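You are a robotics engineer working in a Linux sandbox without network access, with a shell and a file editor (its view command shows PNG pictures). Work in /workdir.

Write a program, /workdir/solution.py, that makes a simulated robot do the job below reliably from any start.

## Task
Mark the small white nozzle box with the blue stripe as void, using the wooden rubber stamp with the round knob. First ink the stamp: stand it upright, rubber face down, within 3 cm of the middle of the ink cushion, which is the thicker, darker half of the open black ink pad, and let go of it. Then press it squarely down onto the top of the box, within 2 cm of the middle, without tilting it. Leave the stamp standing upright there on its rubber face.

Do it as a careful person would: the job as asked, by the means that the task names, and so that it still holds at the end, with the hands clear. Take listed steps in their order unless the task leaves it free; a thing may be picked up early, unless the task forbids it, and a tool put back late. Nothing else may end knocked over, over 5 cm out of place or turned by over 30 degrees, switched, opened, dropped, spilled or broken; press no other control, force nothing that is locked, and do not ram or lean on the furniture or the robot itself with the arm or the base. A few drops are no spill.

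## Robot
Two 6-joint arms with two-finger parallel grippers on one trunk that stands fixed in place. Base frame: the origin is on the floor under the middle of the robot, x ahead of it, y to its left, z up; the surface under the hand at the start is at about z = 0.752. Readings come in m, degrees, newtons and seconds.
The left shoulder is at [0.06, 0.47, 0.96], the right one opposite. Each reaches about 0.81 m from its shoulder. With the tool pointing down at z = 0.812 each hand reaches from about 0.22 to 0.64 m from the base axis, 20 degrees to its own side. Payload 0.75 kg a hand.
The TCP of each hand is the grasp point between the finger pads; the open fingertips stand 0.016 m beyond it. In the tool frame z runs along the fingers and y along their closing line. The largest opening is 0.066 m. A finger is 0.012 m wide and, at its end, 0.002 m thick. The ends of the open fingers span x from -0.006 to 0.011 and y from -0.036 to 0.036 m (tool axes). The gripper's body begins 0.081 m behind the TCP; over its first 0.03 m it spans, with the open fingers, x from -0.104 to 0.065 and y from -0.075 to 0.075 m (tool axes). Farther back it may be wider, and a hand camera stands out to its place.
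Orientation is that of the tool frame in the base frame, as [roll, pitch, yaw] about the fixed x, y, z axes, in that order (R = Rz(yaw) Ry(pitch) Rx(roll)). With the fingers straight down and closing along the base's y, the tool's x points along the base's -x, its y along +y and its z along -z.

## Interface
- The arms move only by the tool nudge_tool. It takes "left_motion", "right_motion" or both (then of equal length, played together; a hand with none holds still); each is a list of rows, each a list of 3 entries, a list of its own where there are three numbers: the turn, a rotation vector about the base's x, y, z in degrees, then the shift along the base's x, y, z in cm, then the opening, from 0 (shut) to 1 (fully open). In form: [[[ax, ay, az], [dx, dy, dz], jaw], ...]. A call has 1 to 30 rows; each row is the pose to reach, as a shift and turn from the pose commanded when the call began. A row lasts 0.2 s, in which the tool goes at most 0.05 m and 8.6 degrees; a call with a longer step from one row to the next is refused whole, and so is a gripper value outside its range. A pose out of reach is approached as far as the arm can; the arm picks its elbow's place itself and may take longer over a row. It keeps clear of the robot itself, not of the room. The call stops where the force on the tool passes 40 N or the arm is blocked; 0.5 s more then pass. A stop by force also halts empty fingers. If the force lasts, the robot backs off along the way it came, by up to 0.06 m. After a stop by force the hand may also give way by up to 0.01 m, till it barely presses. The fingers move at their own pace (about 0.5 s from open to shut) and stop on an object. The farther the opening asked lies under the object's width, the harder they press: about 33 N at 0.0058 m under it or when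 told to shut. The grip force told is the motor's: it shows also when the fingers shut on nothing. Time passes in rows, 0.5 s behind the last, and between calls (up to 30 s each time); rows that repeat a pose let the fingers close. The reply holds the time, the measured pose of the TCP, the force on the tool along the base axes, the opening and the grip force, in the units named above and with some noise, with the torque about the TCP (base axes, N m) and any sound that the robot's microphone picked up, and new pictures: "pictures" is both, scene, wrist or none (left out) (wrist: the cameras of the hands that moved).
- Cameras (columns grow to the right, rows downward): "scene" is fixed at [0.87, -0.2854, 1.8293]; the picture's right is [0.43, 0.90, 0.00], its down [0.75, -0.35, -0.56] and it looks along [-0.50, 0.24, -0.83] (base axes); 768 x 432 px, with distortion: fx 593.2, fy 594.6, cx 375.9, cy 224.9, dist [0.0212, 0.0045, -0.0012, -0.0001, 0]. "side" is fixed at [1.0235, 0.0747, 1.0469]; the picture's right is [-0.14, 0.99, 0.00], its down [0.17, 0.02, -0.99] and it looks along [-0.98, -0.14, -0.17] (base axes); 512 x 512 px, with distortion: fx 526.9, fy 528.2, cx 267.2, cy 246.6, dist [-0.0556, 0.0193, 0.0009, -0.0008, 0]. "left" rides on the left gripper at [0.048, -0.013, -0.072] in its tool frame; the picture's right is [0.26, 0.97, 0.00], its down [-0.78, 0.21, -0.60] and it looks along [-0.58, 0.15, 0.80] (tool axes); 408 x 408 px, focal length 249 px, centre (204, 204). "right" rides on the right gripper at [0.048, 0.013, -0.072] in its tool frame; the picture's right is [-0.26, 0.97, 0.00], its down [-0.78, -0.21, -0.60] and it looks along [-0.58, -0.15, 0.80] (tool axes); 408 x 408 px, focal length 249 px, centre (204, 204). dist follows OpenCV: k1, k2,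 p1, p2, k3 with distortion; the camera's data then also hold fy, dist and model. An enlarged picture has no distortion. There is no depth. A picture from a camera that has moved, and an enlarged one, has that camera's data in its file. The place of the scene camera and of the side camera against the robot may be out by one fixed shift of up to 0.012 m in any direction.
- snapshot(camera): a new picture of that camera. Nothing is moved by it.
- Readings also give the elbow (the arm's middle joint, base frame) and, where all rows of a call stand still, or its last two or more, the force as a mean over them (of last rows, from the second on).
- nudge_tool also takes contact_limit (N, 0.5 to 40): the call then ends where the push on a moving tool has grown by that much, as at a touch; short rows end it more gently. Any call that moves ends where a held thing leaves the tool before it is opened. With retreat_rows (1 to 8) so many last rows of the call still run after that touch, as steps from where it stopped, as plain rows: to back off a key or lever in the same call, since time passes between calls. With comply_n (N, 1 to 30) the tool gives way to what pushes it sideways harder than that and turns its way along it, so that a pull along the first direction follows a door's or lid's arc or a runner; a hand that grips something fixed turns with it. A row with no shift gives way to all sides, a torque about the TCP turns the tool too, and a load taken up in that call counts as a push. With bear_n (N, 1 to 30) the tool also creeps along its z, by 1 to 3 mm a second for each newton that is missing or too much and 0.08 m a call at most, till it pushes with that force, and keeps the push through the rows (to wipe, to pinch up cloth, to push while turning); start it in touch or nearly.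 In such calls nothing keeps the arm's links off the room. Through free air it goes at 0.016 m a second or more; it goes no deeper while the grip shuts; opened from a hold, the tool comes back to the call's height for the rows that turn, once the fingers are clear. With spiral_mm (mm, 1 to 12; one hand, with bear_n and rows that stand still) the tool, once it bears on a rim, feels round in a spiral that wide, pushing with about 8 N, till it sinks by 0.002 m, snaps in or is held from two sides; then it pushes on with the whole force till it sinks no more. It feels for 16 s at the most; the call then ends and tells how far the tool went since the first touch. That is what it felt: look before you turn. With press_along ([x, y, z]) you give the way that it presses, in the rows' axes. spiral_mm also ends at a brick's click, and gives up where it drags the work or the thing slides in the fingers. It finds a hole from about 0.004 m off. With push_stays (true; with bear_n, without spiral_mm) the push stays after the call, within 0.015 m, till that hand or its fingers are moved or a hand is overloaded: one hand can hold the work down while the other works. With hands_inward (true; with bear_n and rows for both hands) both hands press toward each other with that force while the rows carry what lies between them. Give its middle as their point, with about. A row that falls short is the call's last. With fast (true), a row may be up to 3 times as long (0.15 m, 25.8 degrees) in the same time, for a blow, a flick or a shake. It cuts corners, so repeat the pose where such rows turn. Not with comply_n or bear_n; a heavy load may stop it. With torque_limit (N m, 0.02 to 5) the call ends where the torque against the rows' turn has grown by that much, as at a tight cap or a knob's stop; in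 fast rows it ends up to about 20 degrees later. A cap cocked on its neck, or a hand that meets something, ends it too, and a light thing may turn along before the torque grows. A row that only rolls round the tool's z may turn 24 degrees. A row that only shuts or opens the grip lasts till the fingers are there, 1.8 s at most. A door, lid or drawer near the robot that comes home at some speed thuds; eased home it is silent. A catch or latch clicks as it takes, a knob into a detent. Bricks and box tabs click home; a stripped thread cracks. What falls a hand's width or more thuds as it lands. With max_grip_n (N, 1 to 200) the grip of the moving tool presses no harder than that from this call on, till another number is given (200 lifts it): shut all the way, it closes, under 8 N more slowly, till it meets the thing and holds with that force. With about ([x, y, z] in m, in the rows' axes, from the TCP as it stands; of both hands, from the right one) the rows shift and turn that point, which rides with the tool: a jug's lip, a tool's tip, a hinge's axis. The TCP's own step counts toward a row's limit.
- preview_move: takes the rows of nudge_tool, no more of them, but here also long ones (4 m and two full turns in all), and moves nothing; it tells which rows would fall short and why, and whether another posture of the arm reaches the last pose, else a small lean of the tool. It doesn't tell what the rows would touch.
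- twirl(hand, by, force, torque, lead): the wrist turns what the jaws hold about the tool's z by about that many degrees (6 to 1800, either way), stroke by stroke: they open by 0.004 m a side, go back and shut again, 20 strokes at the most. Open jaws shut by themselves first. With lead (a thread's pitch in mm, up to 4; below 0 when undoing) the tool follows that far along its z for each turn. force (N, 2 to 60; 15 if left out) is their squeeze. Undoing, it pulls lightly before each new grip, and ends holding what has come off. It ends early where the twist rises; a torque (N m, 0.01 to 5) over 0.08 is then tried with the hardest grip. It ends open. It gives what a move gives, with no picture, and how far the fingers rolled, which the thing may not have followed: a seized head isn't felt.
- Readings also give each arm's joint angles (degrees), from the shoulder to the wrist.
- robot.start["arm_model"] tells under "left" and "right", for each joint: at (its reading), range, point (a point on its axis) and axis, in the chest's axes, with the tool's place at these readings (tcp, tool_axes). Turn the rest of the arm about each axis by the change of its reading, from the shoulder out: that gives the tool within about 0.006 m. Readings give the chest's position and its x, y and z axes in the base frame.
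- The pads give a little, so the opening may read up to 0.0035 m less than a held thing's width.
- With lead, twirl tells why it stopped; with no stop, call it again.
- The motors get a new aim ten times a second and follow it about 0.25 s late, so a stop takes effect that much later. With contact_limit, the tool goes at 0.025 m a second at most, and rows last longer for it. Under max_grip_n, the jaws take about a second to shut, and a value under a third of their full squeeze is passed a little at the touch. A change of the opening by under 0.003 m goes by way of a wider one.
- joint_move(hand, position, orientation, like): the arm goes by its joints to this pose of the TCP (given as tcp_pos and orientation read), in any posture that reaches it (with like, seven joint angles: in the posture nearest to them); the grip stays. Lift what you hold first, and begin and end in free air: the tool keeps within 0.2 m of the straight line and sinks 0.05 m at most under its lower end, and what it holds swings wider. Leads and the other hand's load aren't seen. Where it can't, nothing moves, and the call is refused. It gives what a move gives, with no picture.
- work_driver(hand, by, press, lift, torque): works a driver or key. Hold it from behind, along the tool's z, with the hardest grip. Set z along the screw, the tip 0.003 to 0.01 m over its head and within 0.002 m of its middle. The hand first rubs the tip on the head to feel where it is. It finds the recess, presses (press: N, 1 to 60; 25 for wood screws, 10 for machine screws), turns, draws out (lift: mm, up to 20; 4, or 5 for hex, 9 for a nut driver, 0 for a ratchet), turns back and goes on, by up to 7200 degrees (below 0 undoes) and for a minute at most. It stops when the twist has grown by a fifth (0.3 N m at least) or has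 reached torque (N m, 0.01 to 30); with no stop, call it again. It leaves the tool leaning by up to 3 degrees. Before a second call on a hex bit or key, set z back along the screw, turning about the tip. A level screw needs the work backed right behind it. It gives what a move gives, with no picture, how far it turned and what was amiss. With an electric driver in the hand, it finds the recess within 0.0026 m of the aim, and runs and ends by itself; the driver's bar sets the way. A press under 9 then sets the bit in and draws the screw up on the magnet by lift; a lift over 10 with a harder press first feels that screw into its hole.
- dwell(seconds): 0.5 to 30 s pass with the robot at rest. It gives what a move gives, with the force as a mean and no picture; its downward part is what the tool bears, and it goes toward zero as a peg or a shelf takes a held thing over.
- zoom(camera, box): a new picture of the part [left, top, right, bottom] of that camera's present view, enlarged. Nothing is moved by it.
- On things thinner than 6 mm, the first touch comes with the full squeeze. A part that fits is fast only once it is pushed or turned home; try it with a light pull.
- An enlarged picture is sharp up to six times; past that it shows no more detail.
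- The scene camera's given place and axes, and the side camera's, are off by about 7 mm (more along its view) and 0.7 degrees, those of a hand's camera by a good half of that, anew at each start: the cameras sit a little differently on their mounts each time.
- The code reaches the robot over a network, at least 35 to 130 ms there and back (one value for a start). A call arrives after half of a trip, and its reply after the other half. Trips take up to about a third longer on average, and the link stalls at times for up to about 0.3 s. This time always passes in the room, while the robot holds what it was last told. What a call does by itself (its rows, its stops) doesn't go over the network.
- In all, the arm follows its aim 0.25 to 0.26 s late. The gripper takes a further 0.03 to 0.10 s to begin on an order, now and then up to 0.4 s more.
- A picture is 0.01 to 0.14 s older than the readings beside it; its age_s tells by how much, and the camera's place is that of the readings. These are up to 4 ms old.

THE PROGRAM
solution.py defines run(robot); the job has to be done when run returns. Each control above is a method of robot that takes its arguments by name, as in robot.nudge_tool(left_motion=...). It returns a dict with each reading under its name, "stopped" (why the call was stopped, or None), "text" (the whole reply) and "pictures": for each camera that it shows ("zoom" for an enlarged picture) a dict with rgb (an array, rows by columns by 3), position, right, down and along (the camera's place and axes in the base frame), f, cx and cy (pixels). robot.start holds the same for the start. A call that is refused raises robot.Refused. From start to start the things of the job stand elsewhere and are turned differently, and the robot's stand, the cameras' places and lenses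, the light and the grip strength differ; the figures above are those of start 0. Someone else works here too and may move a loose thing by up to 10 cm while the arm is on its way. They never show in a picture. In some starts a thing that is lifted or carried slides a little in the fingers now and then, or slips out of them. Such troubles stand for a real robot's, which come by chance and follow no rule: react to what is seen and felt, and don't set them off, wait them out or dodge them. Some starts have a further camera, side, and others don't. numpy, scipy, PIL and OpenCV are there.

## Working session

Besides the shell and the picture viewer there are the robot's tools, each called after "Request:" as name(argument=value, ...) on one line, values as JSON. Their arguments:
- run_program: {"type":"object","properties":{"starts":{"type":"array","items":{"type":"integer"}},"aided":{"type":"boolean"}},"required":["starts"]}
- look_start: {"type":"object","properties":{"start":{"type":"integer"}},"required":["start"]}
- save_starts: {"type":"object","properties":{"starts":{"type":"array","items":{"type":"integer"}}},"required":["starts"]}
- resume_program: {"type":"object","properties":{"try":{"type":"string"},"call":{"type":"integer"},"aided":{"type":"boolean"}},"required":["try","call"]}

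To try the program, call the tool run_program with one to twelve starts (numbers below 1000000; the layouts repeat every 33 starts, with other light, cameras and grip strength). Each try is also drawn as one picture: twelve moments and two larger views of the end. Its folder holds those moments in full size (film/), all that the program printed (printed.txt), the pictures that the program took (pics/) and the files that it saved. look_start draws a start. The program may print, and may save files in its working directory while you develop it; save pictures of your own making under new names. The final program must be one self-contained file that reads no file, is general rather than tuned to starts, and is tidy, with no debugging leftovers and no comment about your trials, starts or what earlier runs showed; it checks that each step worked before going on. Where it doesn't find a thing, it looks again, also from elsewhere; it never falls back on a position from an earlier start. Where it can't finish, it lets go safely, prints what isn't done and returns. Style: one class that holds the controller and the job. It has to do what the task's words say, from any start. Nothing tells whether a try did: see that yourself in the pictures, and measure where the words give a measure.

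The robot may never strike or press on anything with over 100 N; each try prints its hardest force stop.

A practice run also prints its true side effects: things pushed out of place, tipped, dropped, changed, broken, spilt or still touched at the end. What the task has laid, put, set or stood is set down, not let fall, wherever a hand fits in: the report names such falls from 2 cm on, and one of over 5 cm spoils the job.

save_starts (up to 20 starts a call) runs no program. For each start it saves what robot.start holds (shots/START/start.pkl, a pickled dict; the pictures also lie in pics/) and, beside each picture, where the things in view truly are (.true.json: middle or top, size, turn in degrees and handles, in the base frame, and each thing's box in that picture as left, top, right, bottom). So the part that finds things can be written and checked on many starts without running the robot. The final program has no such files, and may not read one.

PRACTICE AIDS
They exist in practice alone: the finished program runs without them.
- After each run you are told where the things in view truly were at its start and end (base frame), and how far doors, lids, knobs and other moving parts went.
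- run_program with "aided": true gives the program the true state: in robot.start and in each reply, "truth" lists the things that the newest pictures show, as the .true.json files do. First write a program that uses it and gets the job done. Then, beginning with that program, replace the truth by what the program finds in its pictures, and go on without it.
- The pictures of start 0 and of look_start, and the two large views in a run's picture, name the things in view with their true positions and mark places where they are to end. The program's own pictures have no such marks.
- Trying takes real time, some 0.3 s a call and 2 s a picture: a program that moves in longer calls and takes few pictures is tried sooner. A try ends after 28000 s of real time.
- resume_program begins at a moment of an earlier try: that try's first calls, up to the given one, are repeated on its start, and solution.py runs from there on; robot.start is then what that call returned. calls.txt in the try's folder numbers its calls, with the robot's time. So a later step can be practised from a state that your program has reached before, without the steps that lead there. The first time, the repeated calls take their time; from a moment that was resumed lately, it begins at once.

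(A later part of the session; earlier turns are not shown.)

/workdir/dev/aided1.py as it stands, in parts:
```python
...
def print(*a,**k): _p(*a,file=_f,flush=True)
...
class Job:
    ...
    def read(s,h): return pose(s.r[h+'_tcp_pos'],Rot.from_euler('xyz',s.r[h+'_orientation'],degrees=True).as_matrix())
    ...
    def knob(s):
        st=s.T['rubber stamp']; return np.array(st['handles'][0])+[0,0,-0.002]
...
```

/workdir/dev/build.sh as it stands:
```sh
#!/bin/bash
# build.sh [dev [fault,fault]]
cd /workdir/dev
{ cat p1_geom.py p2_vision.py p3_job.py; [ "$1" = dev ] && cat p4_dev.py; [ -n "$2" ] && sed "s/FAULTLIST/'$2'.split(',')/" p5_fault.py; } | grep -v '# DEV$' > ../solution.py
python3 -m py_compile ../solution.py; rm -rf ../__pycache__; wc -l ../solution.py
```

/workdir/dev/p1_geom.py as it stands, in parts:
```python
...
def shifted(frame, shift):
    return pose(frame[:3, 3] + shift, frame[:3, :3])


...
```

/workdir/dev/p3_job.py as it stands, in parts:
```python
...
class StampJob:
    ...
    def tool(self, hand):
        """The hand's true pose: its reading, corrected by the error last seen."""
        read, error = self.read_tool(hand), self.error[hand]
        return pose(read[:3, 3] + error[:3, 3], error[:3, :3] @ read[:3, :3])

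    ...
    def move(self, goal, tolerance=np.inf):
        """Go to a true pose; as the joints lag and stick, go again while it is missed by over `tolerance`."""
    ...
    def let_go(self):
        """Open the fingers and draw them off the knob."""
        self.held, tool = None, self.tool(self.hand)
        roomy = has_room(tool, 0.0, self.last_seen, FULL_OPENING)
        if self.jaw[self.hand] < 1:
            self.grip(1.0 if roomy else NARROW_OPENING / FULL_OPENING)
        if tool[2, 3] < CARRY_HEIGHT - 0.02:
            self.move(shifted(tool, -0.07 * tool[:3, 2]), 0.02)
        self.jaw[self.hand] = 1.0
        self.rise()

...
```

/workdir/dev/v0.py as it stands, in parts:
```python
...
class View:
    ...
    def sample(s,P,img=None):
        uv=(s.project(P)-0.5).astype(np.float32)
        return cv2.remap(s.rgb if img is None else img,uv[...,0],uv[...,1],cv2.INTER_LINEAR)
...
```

```bash
cd /workdir; cat > solution.py <<'E'
import numpy as np
def show(tag,r):
    t=[t for t in r.get('truth',[]) if t['name']=='rubber stamp']
    print(tag,r['right_tcp_pos'],r['right_orientation'][1],r['right_ft_force'],r['stopped'],t and (t[0]['centre'],t[0].get('tilt'))); return np.array(r['right_tcp_pos'])
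def run(robot):
    p=show('open',robot.nudge_tool(right_motion=[[[0,0,0],[0,0,0],1.0]]*3,max_grip_n=200,pictures='wrist')); g=p+[0,0,.05]
    for i in range(3): p=show('up',robot.nudge_tool(right_motion=[[[0,0,0],[0,0,5/3],1.0]],pictures='wrist'))
    d=100*(g-p); p=show('up',robot.nudge_tool(right_motion=[[[0,0,0],(d*s).tolist(),1.0] for s in(.5,1,1)],pictures='wrist'))
    d=np.array([-4.3,-3.3,4.5])*5/7
    for i in range(3): show('back',robot.nudge_tool(right_motion=[[[0,0,0],(d/3).tolist(),1.0]],pictures='wrist'))
E
cd dev; python3 - <<'E'
s=open('p3_job.py').read()
a='''        """Open the fingers and draw them off the knob."""
'''
assert s.count(a)==1
s=s.replace(a,'''        """Open the fingers and take them off the knob, upward at first, as a stretched arm sags when it draws in."""
''')
a='''            self.move(shifted(tool, -0.07 * tool[:3, 2]), 0.02)
'''
assert s.count(a)==1
s=s.replace(a,'''            self.move(shifted(tool, 0.05 * UP), 0.015)
            self.move(shifted(tool, 0.05 * (UP - tool[:3, 2])), 0.02)
''')
open('p3_job.py','w').write(s)
E
sed -n '/^SWING_UPRIGHT/,/^SEEK_FLAT/p' ../runs/038_start517590/trace.txt | cut -c1-150; sed -n 175,190p ../runs/038_start517590/trace.txt | cut -c1-130 | tail -7
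```

```text
SWING_UPRIGHT
  #68 t182.6 r n30 d[0,0,105] -> [542,-91,848] F[-1,0,2] w18.6 g0 J[-20,27,28] stopped in row 28 (right hand): the held thing left the tool; the comma
!! Setback: the right hand was stopped in row 28 (right hand): the held thing left the tool; the commanded pose is now the measured one
ADVANCE
SET_DOWN
HOVER
  #69 t184.6 r n7 d[0,0,65] -> [540,-92,887] F[-2,-1,-10] w0.2 g20 J[-15,35,22]   
!! Setback: the stamp left the fingers
ADVANCE
LET_GO
  #70 t186.7 r n3 d[0,0,0] -> [540,-92,887] F[3,2,1] w66.0 g0 J[-15,35,22]   {'max_grip_n': 200}
  #71 t188.3 r n5 d[-36,-19,57] -> [510,-107,954] F[16,14,-4] w66.0 g0 J[-15,39,23]   
SEEK_FLAT ink cushion
    view24 r grid None err [-8,7,2] [1,-1,1]
    fit_stamp [589,-52,784] y113 t94.7 ov0.75 sh1.00 TRUE [566,-67,776] y-60.0 t104 (0.1s)
  #65 t170.6 r n4 d[27,16,-29] -> [544,-88,783] F[-13,-12,7] w65.9 g0 J[-32,16,41]   
  #66 t171.4 r n1 d[0,0,0] -> [544,-88,783] F[-12,-10,7] w65.9 g0 J[-32,16,41]   
    view25 r grid None err [-8,7,2] [1,-1,1]
    fit_stamp [589,-52,784] y112 t96.1 ov0.76 sh1.00 TRUE [566,-67,776] y-60.0 t104 (0.1s)
  #67 t176.6 r n10 d[0,0,0] -> [546,-87,784] F[-7,-8,4] w30.0 g4 J[-32,16,40]   {'max_grip_n': 2}
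```

Request:
resume_program(try="038_start517590", call=38, aided=true)

```text
start 517590: the program ran to its end; ended at 109 s after 8 calls; force stops 0; side effects: none; picture: runs/041_start517590/film.png
truly, at the start (base frame, m): rubber stamp middle [0.399, 0.079, 0.791], turned -90.0 degrees; ink pad top [0.615, -0.041, 0.766], turned 143.0 degrees; nozzle box middle [0.417, -0.201, 0.777], turned -149.0 degrees; probe switch middle [0.575, 0.22, 0.789], turned to -0.0 degrees (shut 0.0, open 60.0); ink pad middle [0.593, -0.07, 0.76], turned 143.0 degrees; laser height probe middle [0.631, 0.22, 0.767], turned 0.0 degrees; pendant stop button middle [0.561, 0.371, 0.836], slid to 0.0 (shut 0.0, open 0.006); pendant enabling button middle [0.505, 0.395, 0.796], slid to -0.0 (shut 0.0, open 0.003); clear spatter guard middle [0.667, -0.4, 0.787], turned -90.0 degrees
truly, at the end (base frame, m): rubber stamp middle [0.618, -0.044, 0.805], turned -71.0 degrees; ink pad top [0.615, -0.041, 0.766], turned 143.0 degrees; nozzle box middle [0.417, -0.201, 0.777], turned -149.0 degrees; ink pad middle [0.593, -0.07, 0.76], turned 143.0 degrees; vise jaw middle [0.87, -0.025, 0.822], slid to 0.0 (shut -0.07, open 0.036); machine vise middle [0.87, -0.019, 0.798], turned -90.0 degrees; probe switch middle [0.575, 0.22, 0.789], turned to -0.0 degrees (shut 0.0, open 60.0); GAS key middle [0.453, 0.529, 0.812], slid to -0.0 (shut 0.0, open 0.002); CLEAR key middle [0.436, 0.551, 0.812], slid to -0.0 (shut 0.0, open 0.002); HOLD key middle [0.471, 0.506, 0.812], slid to -0.0 (shut 0.0, open 0.002); RUN key middle [0.489, 0.484, 0.812], slid to -0.0 (shut 0.0, open 0.002); laser height probe middle [0.631, 0.22, 0.767], turned 0.0 degrees; vise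 screw middle [0.87, -0.203, 0.821], turned to 0.0 degrees (shut 0.0, open 360.0); DEL key middle [0.476, 0.547, 0.812], slid to -0.0 (shut 0.0, open 0.002); HOME key middle [0.459, 0.569, 0.812], slid to -0.0 (shut 0.0, open 0.002); REC key middle [0.494, 0.524, 0.812], slid to -0.0 (shut 0.0, open 0.002)
truly, parts that move: probe switch turns from 0 (shut) to 60 (open) degrees: -0 at the start, -0 to -0 on the way, -0 at the end; pendant stop button slides from 0 (shut) to 6 (open) mm: 0 at the start, 0 to 0 on the way, 0 at the end; pendant enabling button slides from 0 (shut) to 3 (open) mm: -0 at the start, -0 to -0 on the way, -0 at the end; vise jaw slides from -70 (shut) to 36 (open) mm: 0 at the start, 0 to 0 on the way, 0 at the end; vise screw turns from 0 (shut) to 360 (open) degrees: 0 at the start, 0 to 0 on the way, 0 at the end; GAS key slides from 0 (shut) to 2 (open) mm: -0 at the start, -0 to -0 on the way, -0 at the end; CLEAR key slides from 0 (shut) to 2 (open) mm: -0 at the start, -0 to -0 on the way, -0 at the end; HOLD key slides from 0 (shut) to 2 (open) mm: -0 at the start, -0 to -0 on the way, -0 at the end
open [0.6262, -0.0445, 0.82] 48.9 [-4.7, -4.6, -0.5] None ([0.618, -0.044, 0.805], 0)
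up [0.6237, -0.0473, 0.8157] 47.5 [10.8, 7.1, -1.1] None ([0.618, -0.044, 0.805], 0)
up [0.6204, -0.0501, 0.8106] 45.7 [3.5, 2.1, -6.8] None ([0.618, -0.044, 0.805], 0)
up [0.6196, -0.0502, 0.8232] 45.2 [2.3, 2.5, -8.6] None ([0.618, -0.044, 0.805], 0)
up [0.6272, -0.0447, 0.8673] 45.0 [-3.8, -2.5, -10.1] None ([0.618, -0.044, 0.805], 0)
back [0.6211, -0.0494, 0.886] 45.5 [27.6, 18.8, -2.4] None ([0.618, -0.044, 0.805], 0)
back [0.6113, -0.0568, 0.898] 45.5 [24.5, 18.4, -2.5] None ([0.618, -0.044, 0.805], 0)
back [0.6017, -0.064, 0.91] 45.6 [22.4, 16.7, -2.6] None ([0.618, -0.044, 0.805], 0)
```

```bash
cd /workdir; dev/build.sh; awk 'length>120{print FILENAME": "FNR}' solution.py; cp solution.py dev/final_v2.py; diff dev/final_v1.py solution.py | grep -c '^[<>]'; python3 -c "
import random
print([33*random.randrange(100,30000)+k for k in (18,18,26,32,7,16)], 517590%33, 598735%33)"
```

```text
1220 ../solution.py
19
[84168, 652263, 973493, 396824, 306016, 193099] 18 16
```

Request:
run_program(starts=[84168,652263,973493,396824,306016,193099])

```text
start 84168: the program ran to its end; ended at 220 s after 89 calls; force stops 0; side effects: none; picture: runs/042_start84168/film.png
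truly, at the start (base frame, m): rubber stamp middle [0.399, 0.079, 0.791], turned -90.0 degrees; ink pad top [0.615, -0.041, 0.766], turned 143.0 degrees; nozzle box middle [0.417, -0.201, 0.777], turned -149.0 degrees; probe switch middle [0.575, 0.22, 0.789], turned to -0.0 degrees (shut 0.0, open 60.0); pendant stop button middle [0.561, 0.371, 0.836], slid to 0.0 (shut 0.0, open 0.006); laser height probe middle [0.631, 0.22, 0.767], turned 0.0 degrees; ink pad middle [0.593, -0.07, 0.76], turned 143.0 degrees; pendant enabling button middle [0.505, 0.395, 0.796], slid to -0.0 (shut 0.0, open 0.003)
truly, at the end (base frame, m): rubber stamp middle [0.42, -0.199, 0.841], turned 32.0 degrees; ink pad top [0.615, -0.041, 0.766], turned 143.0 degrees; nozzle box middle [0.417, -0.201, 0.777], turned -149.0 degrees; GAS key middle [0.453, 0.529, 0.812], slid to -0.0 (shut 0.0, open 0.002); CLEAR key middle [0.436, 0.551, 0.812], slid to -0.0 (shut 0.0, open 0.002); HOLD key middle [0.471, 0.506, 0.812], slid to -0.0 (shut 0.0, open 0.002); RUN key middle [0.489, 0.484, 0.812], slid to -0.0 (shut 0.0, open 0.002); DEL key middle [0.476, 0.547, 0.812], slid to -0.0 (shut 0.0, open 0.002); HOME key middle [0.459, 0.569, 0.812], slid to -0.0 (shut 0.0, open 0.002); REC key middle [0.494, 0.524, 0.812], slid to -0.0 (shut 0.0, open 0.002); pendant enabling button middle [0.505, 0.395, 0.796], slid to -0.0 (shut 0.0, open 0.003); SPEED key middle [0.511, 0.502, 0.812], slid to -0.0 (shut 0.0, open 0.002); pendant stop button middle [0.561, 0.371, 0.836], slid to 0.0 (shut 0.0, open 0.006); Y plus key middle [0.499, 0.564, 0.812], slid to -0.0 (shut 0.0, open 0.002); Z plus key middle [0.482, 0.587, 0.812], slid to -0.0 (shut 0.0, open 0.002); X plus key middle [0.517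, 0.542, 0.812], slid to -0.0 (shut 0.0, open 0.002)
truly, parts that move: probe switch turns from 0 (shut) to 60 (open) degrees: -0 at the start, -0 to -0 on the way, -0 at the end; pendant stop button slides from 0 (shut) to 6 (open) mm: 0 at the start, 0 to 0 on the way, 0 at the end; pendant enabling button slides from 0 (shut) to 3 (open) mm: -0 at the start, -0 to -0 on the way, -0 at the end; HOLD key slides from 0 (shut) to 2 (open) mm: -0 at the start, -0 to -0 on the way, -0 at the end; RUN key slides from 0 (shut) to 2 (open) mm: -0 at the start, -0 to -0 on the way, -0 at the end; DEL key slides from 0 (shut) to 2 (open) mm: -0 at the start, -0 to -0 on the way, -0 at the end; REC key slides from 0 (shut) to 2 (open) mm: -0 at the start, -0 to -0 on the way, -0 at the end; SPEED key slides from 0 (shut) to 2 (open) mm: -0 at the start, -0 to -0 on the way, -0 at the end

start 652263: the program ran to its end; ended at 226 s after 90 calls; force stops 0; side effects: none; picture: runs/042_start652263/film.png
truly, at the start (base frame, m): rubber stamp middle [0.399, 0.079, 0.791], turned -90.0 degrees; ink pad top [0.615, -0.041, 0.766], turned 143.0 degrees; nozzle box middle [0.417, -0.201, 0.777], turned -149.0 degrees; probe switch middle [0.575, 0.22, 0.789], turned to -0.0 degrees (shut 0.0, open 60.0); ink pad middle [0.593, -0.07, 0.76], turned 143.0 degrees; clear spatter guard middle [0.667, -0.4, 0.787], turned -90.0 degrees; laser height probe middle [0.63, 0.22, 0.767], turned 0.0 degrees
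truly, at the end (base frame, m): rubber stamp middle [0.419, -0.202, 0.841], turned 30.0 degrees; ink pad top [0.615, -0.041, 0.766], turned 143.0 degrees; nozzle box middle [0.417, -0.201, 0.777], turned -149.0 degrees; probe switch middle [0.575, 0.22, 0.789], turned to -0.0 degrees (shut 0.0, open 60.0)
truly, parts that move: probe switch turns from 0 (shut) to 60 (open) degrees: -0 at the start, -0 to -0 on the way, -0 at the end; vise jaw slides from -70 (shut) to 36 (open) mm: 0 at the start, 0 to 0 on the way, 0 at the end; vise screw turns from 0 (shut) to 360 (open) degrees: 0 at the start, 0 to 0 on the way, 0 at the end; GAS key slides from 0 (shut) to 2 (open) mm: -0 at the start, -0 to -0 on the way, -0 at the end; CLEAR key slides from 0 (shut) to 2 (open) mm: -0 at the start, -0 to -0 on the way, -0 at the end; HOLD key slides from 0 (shut) to 2 (open) mm: -0 at the start, -0 to -0 on the way, -0 at the end; RUN key slides from 0 (shut) to 2 (open) mm: -0 at the start, -0 to -0 on the way, -0 at the end; DEL key slides from 0 (shut) to 2 (open) mm: -0 at the start, -0 to -0 on the way, -0 at the end

start 973493: the program ran to its end; ended at 176 s after 78 calls; force stops 0; side effects: none; picture: runs/042_start973493/film.png
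truly, at the start (base frame, m): rubber stamp middle [0.549, -0.005, 0.791], turned -90.0 degrees; ink pad top [0.615, -0.165, 0.766], turned -154.0 degrees; nozzle box middle [0.427, -0.252, 0.777], turned -5.0 degrees; probe switch middle [0.571, 0.22, 0.789], turned to -0.0 degrees (shut 0.0, open 60.0); laser height probe middle [0.627, 0.22, 0.767], turned 0.0 degrees; pendant stop button middle [0.561, 0.371, 0.836], slid to 0.0 (shut 0.0, open 0.006); ink pad middle [0.631, -0.197, 0.76], turned -154.0 degrees; pendant enabling button middle [0.505, 0.395, 0.796], slid to -0.0 (shut 0.0, open 0.003)
truly, at the end (base frame, m): rubber stamp middle [0.428, -0.25, 0.841], turned 176.0 degrees; ink pad top [0.615, -0.165, 0.766], turned -154.0 degrees; nozzle box middle [0.427, -0.252, 0.777], turned -5.0 degrees; GAS key middle [0.453, 0.529, 0.812], slid to -0.0 (shut 0.0, open 0.002); CLEAR key middle [0.436, 0.551, 0.812], slid to -0.0 (shut 0.0, open 0.002); HOLD key middle [0.471, 0.506, 0.812], slid to -0.0 (shut 0.0, open 0.002); RUN key middle [0.489, 0.484, 0.812], slid to -0.0 (shut 0.0, open 0.002); DEL key middle [0.476, 0.547, 0.812], slid to -0.0 (shut 0.0, open 0.002); HOME key middle [0.459, 0.569, 0.812], slid to -0.0 (shut 0.0, open 0.002); REC key middle [0.494, 0.524, 0.812], slid to -0.0 (shut 0.0, open 0.002); SPEED key middle [0.511, 0.502, 0.812], slid to -0.0 (shut 0.0, open 0.002); pendant enabling button middle [0.505, 0.395, 0.796], slid to -0.0 (shut 0.0, open 0.003); Y plus key middle [0.499, 0.564, 0.812], slid to -0.0 (shut 0.0, open 0.002); Z plus key middle [0.482, 0.587, 0.812], slid to -0.0 (shut 0.0, open 0.002); pendant stop button middle [0.561, 0.371, 0.836], slid to 0.0 (shut 0.0, open 0.006); X plus key middle [0.517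, 0.542, 0.812], slid to -0.0 (shut 0.0, open 0.002)
truly, parts that move: probe switch turns from 0 (shut) to 60 (open) degrees: -0 at the start, -0 to -0 on the way, -0 at the end; pendant stop button slides from 0 (shut) to 6 (open) mm: 0 at the start, 0 to 0 on the way, 0 at the end; pendant enabling button slides from 0 (shut) to 3 (open) mm: -0 at the start, -0 to -0 on the way, -0 at the end; GAS key slides from 0 (shut) to 2 (open) mm: -0 at the start, -0 to -0 on the way, -0 at the end; CLEAR key slides from 0 (shut) to 2 (open) mm: -0 at the start, -0 to -0 on the way, -0 at the end; HOLD key slides from 0 (shut) to 2 (open) mm: -0 at the start, -0 to -0 on the way, -0 at the end; RUN key slides from 0 (shut) to 2 (open) mm: -0 at the start, -0 to -0 on the way, -0 at the end; DEL key slides from 0 (shut) to 2 (open) mm: -0 at the start, -0 to -0 on the way, -0 at the end

start 396824: the program ran to its end; ended at 277 s after 122 calls; force stops 0; side effects: none; picture: runs/042_start396824/film.png
truly, at the start (base frame, m): rubber stamp middle [0.521, 0.102, 0.791], turned -90.0 degrees; ink pad top [0.66, -0.169, 0.766], turned 70.0 degrees; nozzle box middle [0.398, -0.2, 0.777], turned 128.0 degrees; ink pad middle [0.626, -0.156, 0.76], turned 70.0 degrees
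truly, at the end (base frame, m): rubber stamp middle [0.399, -0.196, 0.841], turned 130.0 degrees; ink pad top [0.66, -0.169, 0.766], turned 70.0 degrees; nozzle box middle [0.398, -0.2, 0.777], turned 128.0 degrees; GAS key middle [0.503, 0.579, 0.812], slid to -0.0 (shut 0.0, open 0.002); CLEAR key middle [0.486, 0.601, 0.812], slid to -0.0 (shut 0.0, open 0.002); HOLD key middle [0.521, 0.556, 0.812], slid to -0.0 (shut 0.0, open 0.002); RUN key middle [0.539, 0.534, 0.812], slid to -0.0 (shut 0.0, open 0.002); pendant enabling button middle [0.555, 0.445, 0.796], slid to -0.0 (shut 0.0, open 0.003); DEL key middle [0.526, 0.597, 0.812], slid to -0.0 (shut 0.0, open 0.002); HOME key middle [0.509, 0.619, 0.812], slid to -0.0 (shut 0.0, open 0.002); teach pendant middle [0.556, 0.588, 0.785], turned -142.0 degrees; probe switch middle [0.581, 0.27, 0.789], turned to -0.0 degrees (shut 0.0, open 60.0)
truly, parts that move: GAS key slides from 0 (shut) to 2 (open) mm: -0 at the start, -0 to -0 on the way, -0 at the end; CLEAR key slides from 0 (shut) to 2 (open) mm: -0 at the start, -0 to -0 on the way, -0 at the end; HOLD key slides from 0 (shut) to 2 (open) mm: -0 at the start, -0 to -0 on the way, -0 at the end; RUN key slides from 0 (shut) to 2 (open) mm: -0 at the start, -0 to -0 on the way, -0 at the end; pendant enabling button slides from 0 (shut) to 3 (open) mm: -0 at the start, -0 to -0 on the way, -0 at the end; DEL key slides from 0 (shut) to 2 (open) mm: -0 at the start, -0 to -0 on the way, -0 at the end; HOME key slides from 0 (shut) to 2 (open) mm: -0 at the start, -0 to -0 on the way, -0 at the end; probe switch turns from 0 (shut) to 60 (open) degrees: -0 at the start, -0 to -0 on the way, -0 at the end

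start 306016: the program ran to its end; ended at 222 s after 88 calls; force stops 0; side effects: none; picture: runs/042_start306016/film.png
truly, at the start (base frame, m): rubber stamp middle [0.576, 0.029, 0.791], turned -90.0 degrees; ink pad top [0.447, -0.022, 0.766], turned -168.0 degrees; nozzle box middle [0.53, -0.267, 0.777], turned -16.0 degrees; ink pad middle [0.455, -0.057, 0.76], turned -168.0 degrees; probe switch middle [0.56, 0.22, 0.789], turned to -0.0 degrees (shut 0.0, open 60.0); clear spatter guard middle [0.667, -0.4, 0.787], turned -90.0 degrees; laser height probe middle [0.615, 0.22, 0.767], turned 0.0 degrees; pendant stop button middle [0.56, 0.371, 0.836], slid to 0.0 (shut 0.0, open 0.006); pendant enabling button middle [0.505, 0.395, 0.796], slid to -0.0 (shut 0.0, open 0.003); RUN key middle [0.488, 0.484, 0.812], slid to -0.0 (shut 0.0, open 0.002)
truly, at the end (base frame, m): rubber stamp middle [0.529, -0.266, 0.841], turned 176.0 degrees; ink pad top [0.448, -0.021, 0.766], turned -168.0 degrees; nozzle box middle [0.53, -0.267, 0.777], turned -16.0 degrees; GAS key middle [0.453, 0.529, 0.812], slid to -0.0 (shut 0.0, open 0.002); CLEAR key middle [0.436, 0.551, 0.812], slid to -0.0 (shut 0.0, open 0.002); HOLD key middle [0.471, 0.506, 0.812], slid to -0.0 (shut 0.0, open 0.002); RUN key middle [0.488, 0.484, 0.812], slid to -0.0 (shut 0.0, open 0.002); DEL key middle [0.476, 0.547, 0.812], slid to -0.0 (shut 0.0, open 0.002); HOME key middle [0.459, 0.569, 0.812], slid to -0.0 (shut 0.0, open 0.002); REC key middle [0.494, 0.524, 0.812], slid to -0.0 (shut 0.0, open 0.002); pendant enabling button middle [0.505, 0.395, 0.796], slid to -0.0 (shut 0.0, open 0.003); SPEED key middle [0.511, 0.502, 0.812], slid to -0.0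 (shut 0.0, open 0.002); pendant stop button middle [0.56, 0.371, 0.836], slid to 0.0 (shut 0.0, open 0.006); Y plus key middle [0.499, 0.565, 0.812], slid to -0.0 (shut 0.0, open 0.002); Z plus key middle [0.481, 0.587, 0.812], slid to -0.0 (shut 0.0, open 0.002); X plus key middle [0.517, 0.542, 0.812], slid to -0.0 (shut 0.0, open 0.002)
truly, parts that move: probe switch turns from 0 (shut) to 60 (open) degrees: -0 at the start, -0 to -0 on the way, -0 at the end; pendant stop button slides from 0 (shut) to 6 (open) mm: 0 at the start, 0 to 0 on the way, 0 at the end; pendant enabling button slides from 0 (shut) to 3 (open) mm: -0 at the start, -0 to -0 on the way, -0 at the end; RUN key slides from 0 (shut) to 2 (open) mm: -0 at the start, -0 to -0 on the way, -0 at the end; GAS key slides from 0 (shut) to 2 (open) mm: -0 at the start, -0 to -0 on the way, -0 at the end; CLEAR key slides from 0 (shut) to 2 (open) mm: -0 at the start, -0 to -0 on the way, -0 at the end; HOLD key slides from 0 (shut) to 2 (open) mm: -0 at the start, -0 to -0 on the way, -0 at the end; DEL key slides from 0 (shut) to 2 (open) mm: -0 at the start, -0 to -0 on the way, -0 at the end

start 193099: the program ran to its end; ended at 192 s after 85 calls; force stops 0; side effects: none; picture: runs/042_start193099/film.png
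truly, at the start (base frame, m): rubber stamp middle [0.339, 0.198, 0.791], turned -90.0 degrees; ink pad top [0.499, -0.023, 0.766], turned -37.0 degrees; nozzle box middle [0.416, -0.146, 0.777], turned -169.0 degrees; probe switch middle [0.418, 0.27, 0.789], turned to -0.0 degrees (shut 0.0, open 60.0); ink pad middle [0.521, 0.006, 0.76], turned -37.0 degrees; laser height probe middle [0.474, 0.27, 0.767], turned 0.0 degrees
truly, at the end (base frame, m): rubber stamp middle [0.416, -0.145, 0.841], turned -180.0 degrees; ink pad top [0.499, -0.023, 0.766], turned -37.0 degrees; nozzle box middle [0.416, -0.146, 0.777], turned -169.0 degrees; probe switch middle [0.418, 0.27, 0.789], turned to -0.0 degrees (shut 0.0, open 60.0); GAS key middle [0.503, 0.579, 0.812], slid to -0.0 (shut 0.0, open 0.002); CLEAR key middle [0.486, 0.601, 0.812], slid to -0.0 (shut 0.0, open 0.002); HOLD key middle [0.521, 0.556, 0.812], slid to -0.0 (shut 0.0, open 0.002); RUN key middle [0.539, 0.534, 0.812], slid to -0.0 (shut 0.0, open 0.002); laser height probe middle [0.474, 0.27, 0.767], turned 0.0 degrees; pendant enabling button middle [0.555, 0.445, 0.796], slid to -0.0 (shut 0.0, open 0.003); DEL key middle [0.526, 0.597, 0.812], slid to -0.0 (shut 0.0, open 0.002); HOME key middle [0.509, 0.619, 0.812], slid to -0.0 (shut 0.0, open 0.002); REC key middle [0.544, 0.574, 0.812], slid to -0.0 (shut 0.0, open 0.002); SPEED key middle [0.561, 0.552, 0.812], slid to -0.0 (shut 0.0, open 0.002); pendant stop button middle [0.611, 0.421, 0.836], slid to 0.0 (shut 0.0, open 0.006); Y plus key middle [0.549, 0.614, 0.812], slid to -0.0 (shut 0.0, open 0.002)
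truly, parts that move: probe switch turns from 0 (shut) to 60 (open) degrees: -0 at the start, -0 to -0 on the way, -0 at the end; GAS key slides from 0 (shut) to 2 (open) mm: -0 at the start, -0 to -0 on the way, -0 at the end; CLEAR key slides from 0 (shut) to 2 (open) mm: -0 at the start, -0 to -0 on the way, -0 at the end; HOLD key slides from 0 (shut) to 2 (open) mm: -0 at the start, -0 to -0 on the way, -0 at the end; RUN key slides from 0 (shut) to 2 (open) mm: -0 at the start, -0 to -0 on the way, -0 at the end; pendant enabling button slides from 0 (shut) to 3 (open) mm: -0 at the start, -0 to -0 on the way, -0 at the end; DEL key slides from 0 (shut) to 2 (open) mm: -0 at the start, -0 to -0 on the way, -0 at the end; HOME key slides from 0 (shut) to 2 (open) mm: -0 at the start, -0 to -0 on the way, -0 at the end
```

```bash
cd /workdir/dev; cat ../runs/042_*/printed.txt; OMP_NUM_THREADS=1 python3 t_ink.py '042_*'; python3 -c "
import random
print([33*random.randrange(100,30000)+k for k in random.sample(range(33),8)])"
```

```text
193099 064_right.png stamp-cushion 6.7 mm, foot z 0.766, tilt 0.5, overlap 0.88, pad merit 20.2
306016 070_right.png stamp-cushion 9.0 mm, foot z 0.765, tilt 0.4, overlap 0.88, pad merit 14.9
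396824 099_right.png stamp-cushion 4.2 mm, foot z 0.765, tilt 0.4, overlap 0.90, pad merit 12.6
652263 060_right.png stamp-cushion 6.7 mm, foot z 0.766, tilt 0.2, overlap 0.90, pad merit 13.6
84168 066_right.png stamp-cushion 0.0 mm, foot z 0.766, tilt 0.1, overlap 0.90, pad merit 15.9
973493 056_right.png stamp-cushion 10.8 mm, foot z 0.754, tilt 0.3, overlap 0.88, pad merit 18.2
[202200, 109210, 968918, 962414, 653095, 859591, 590778, 842641]
```

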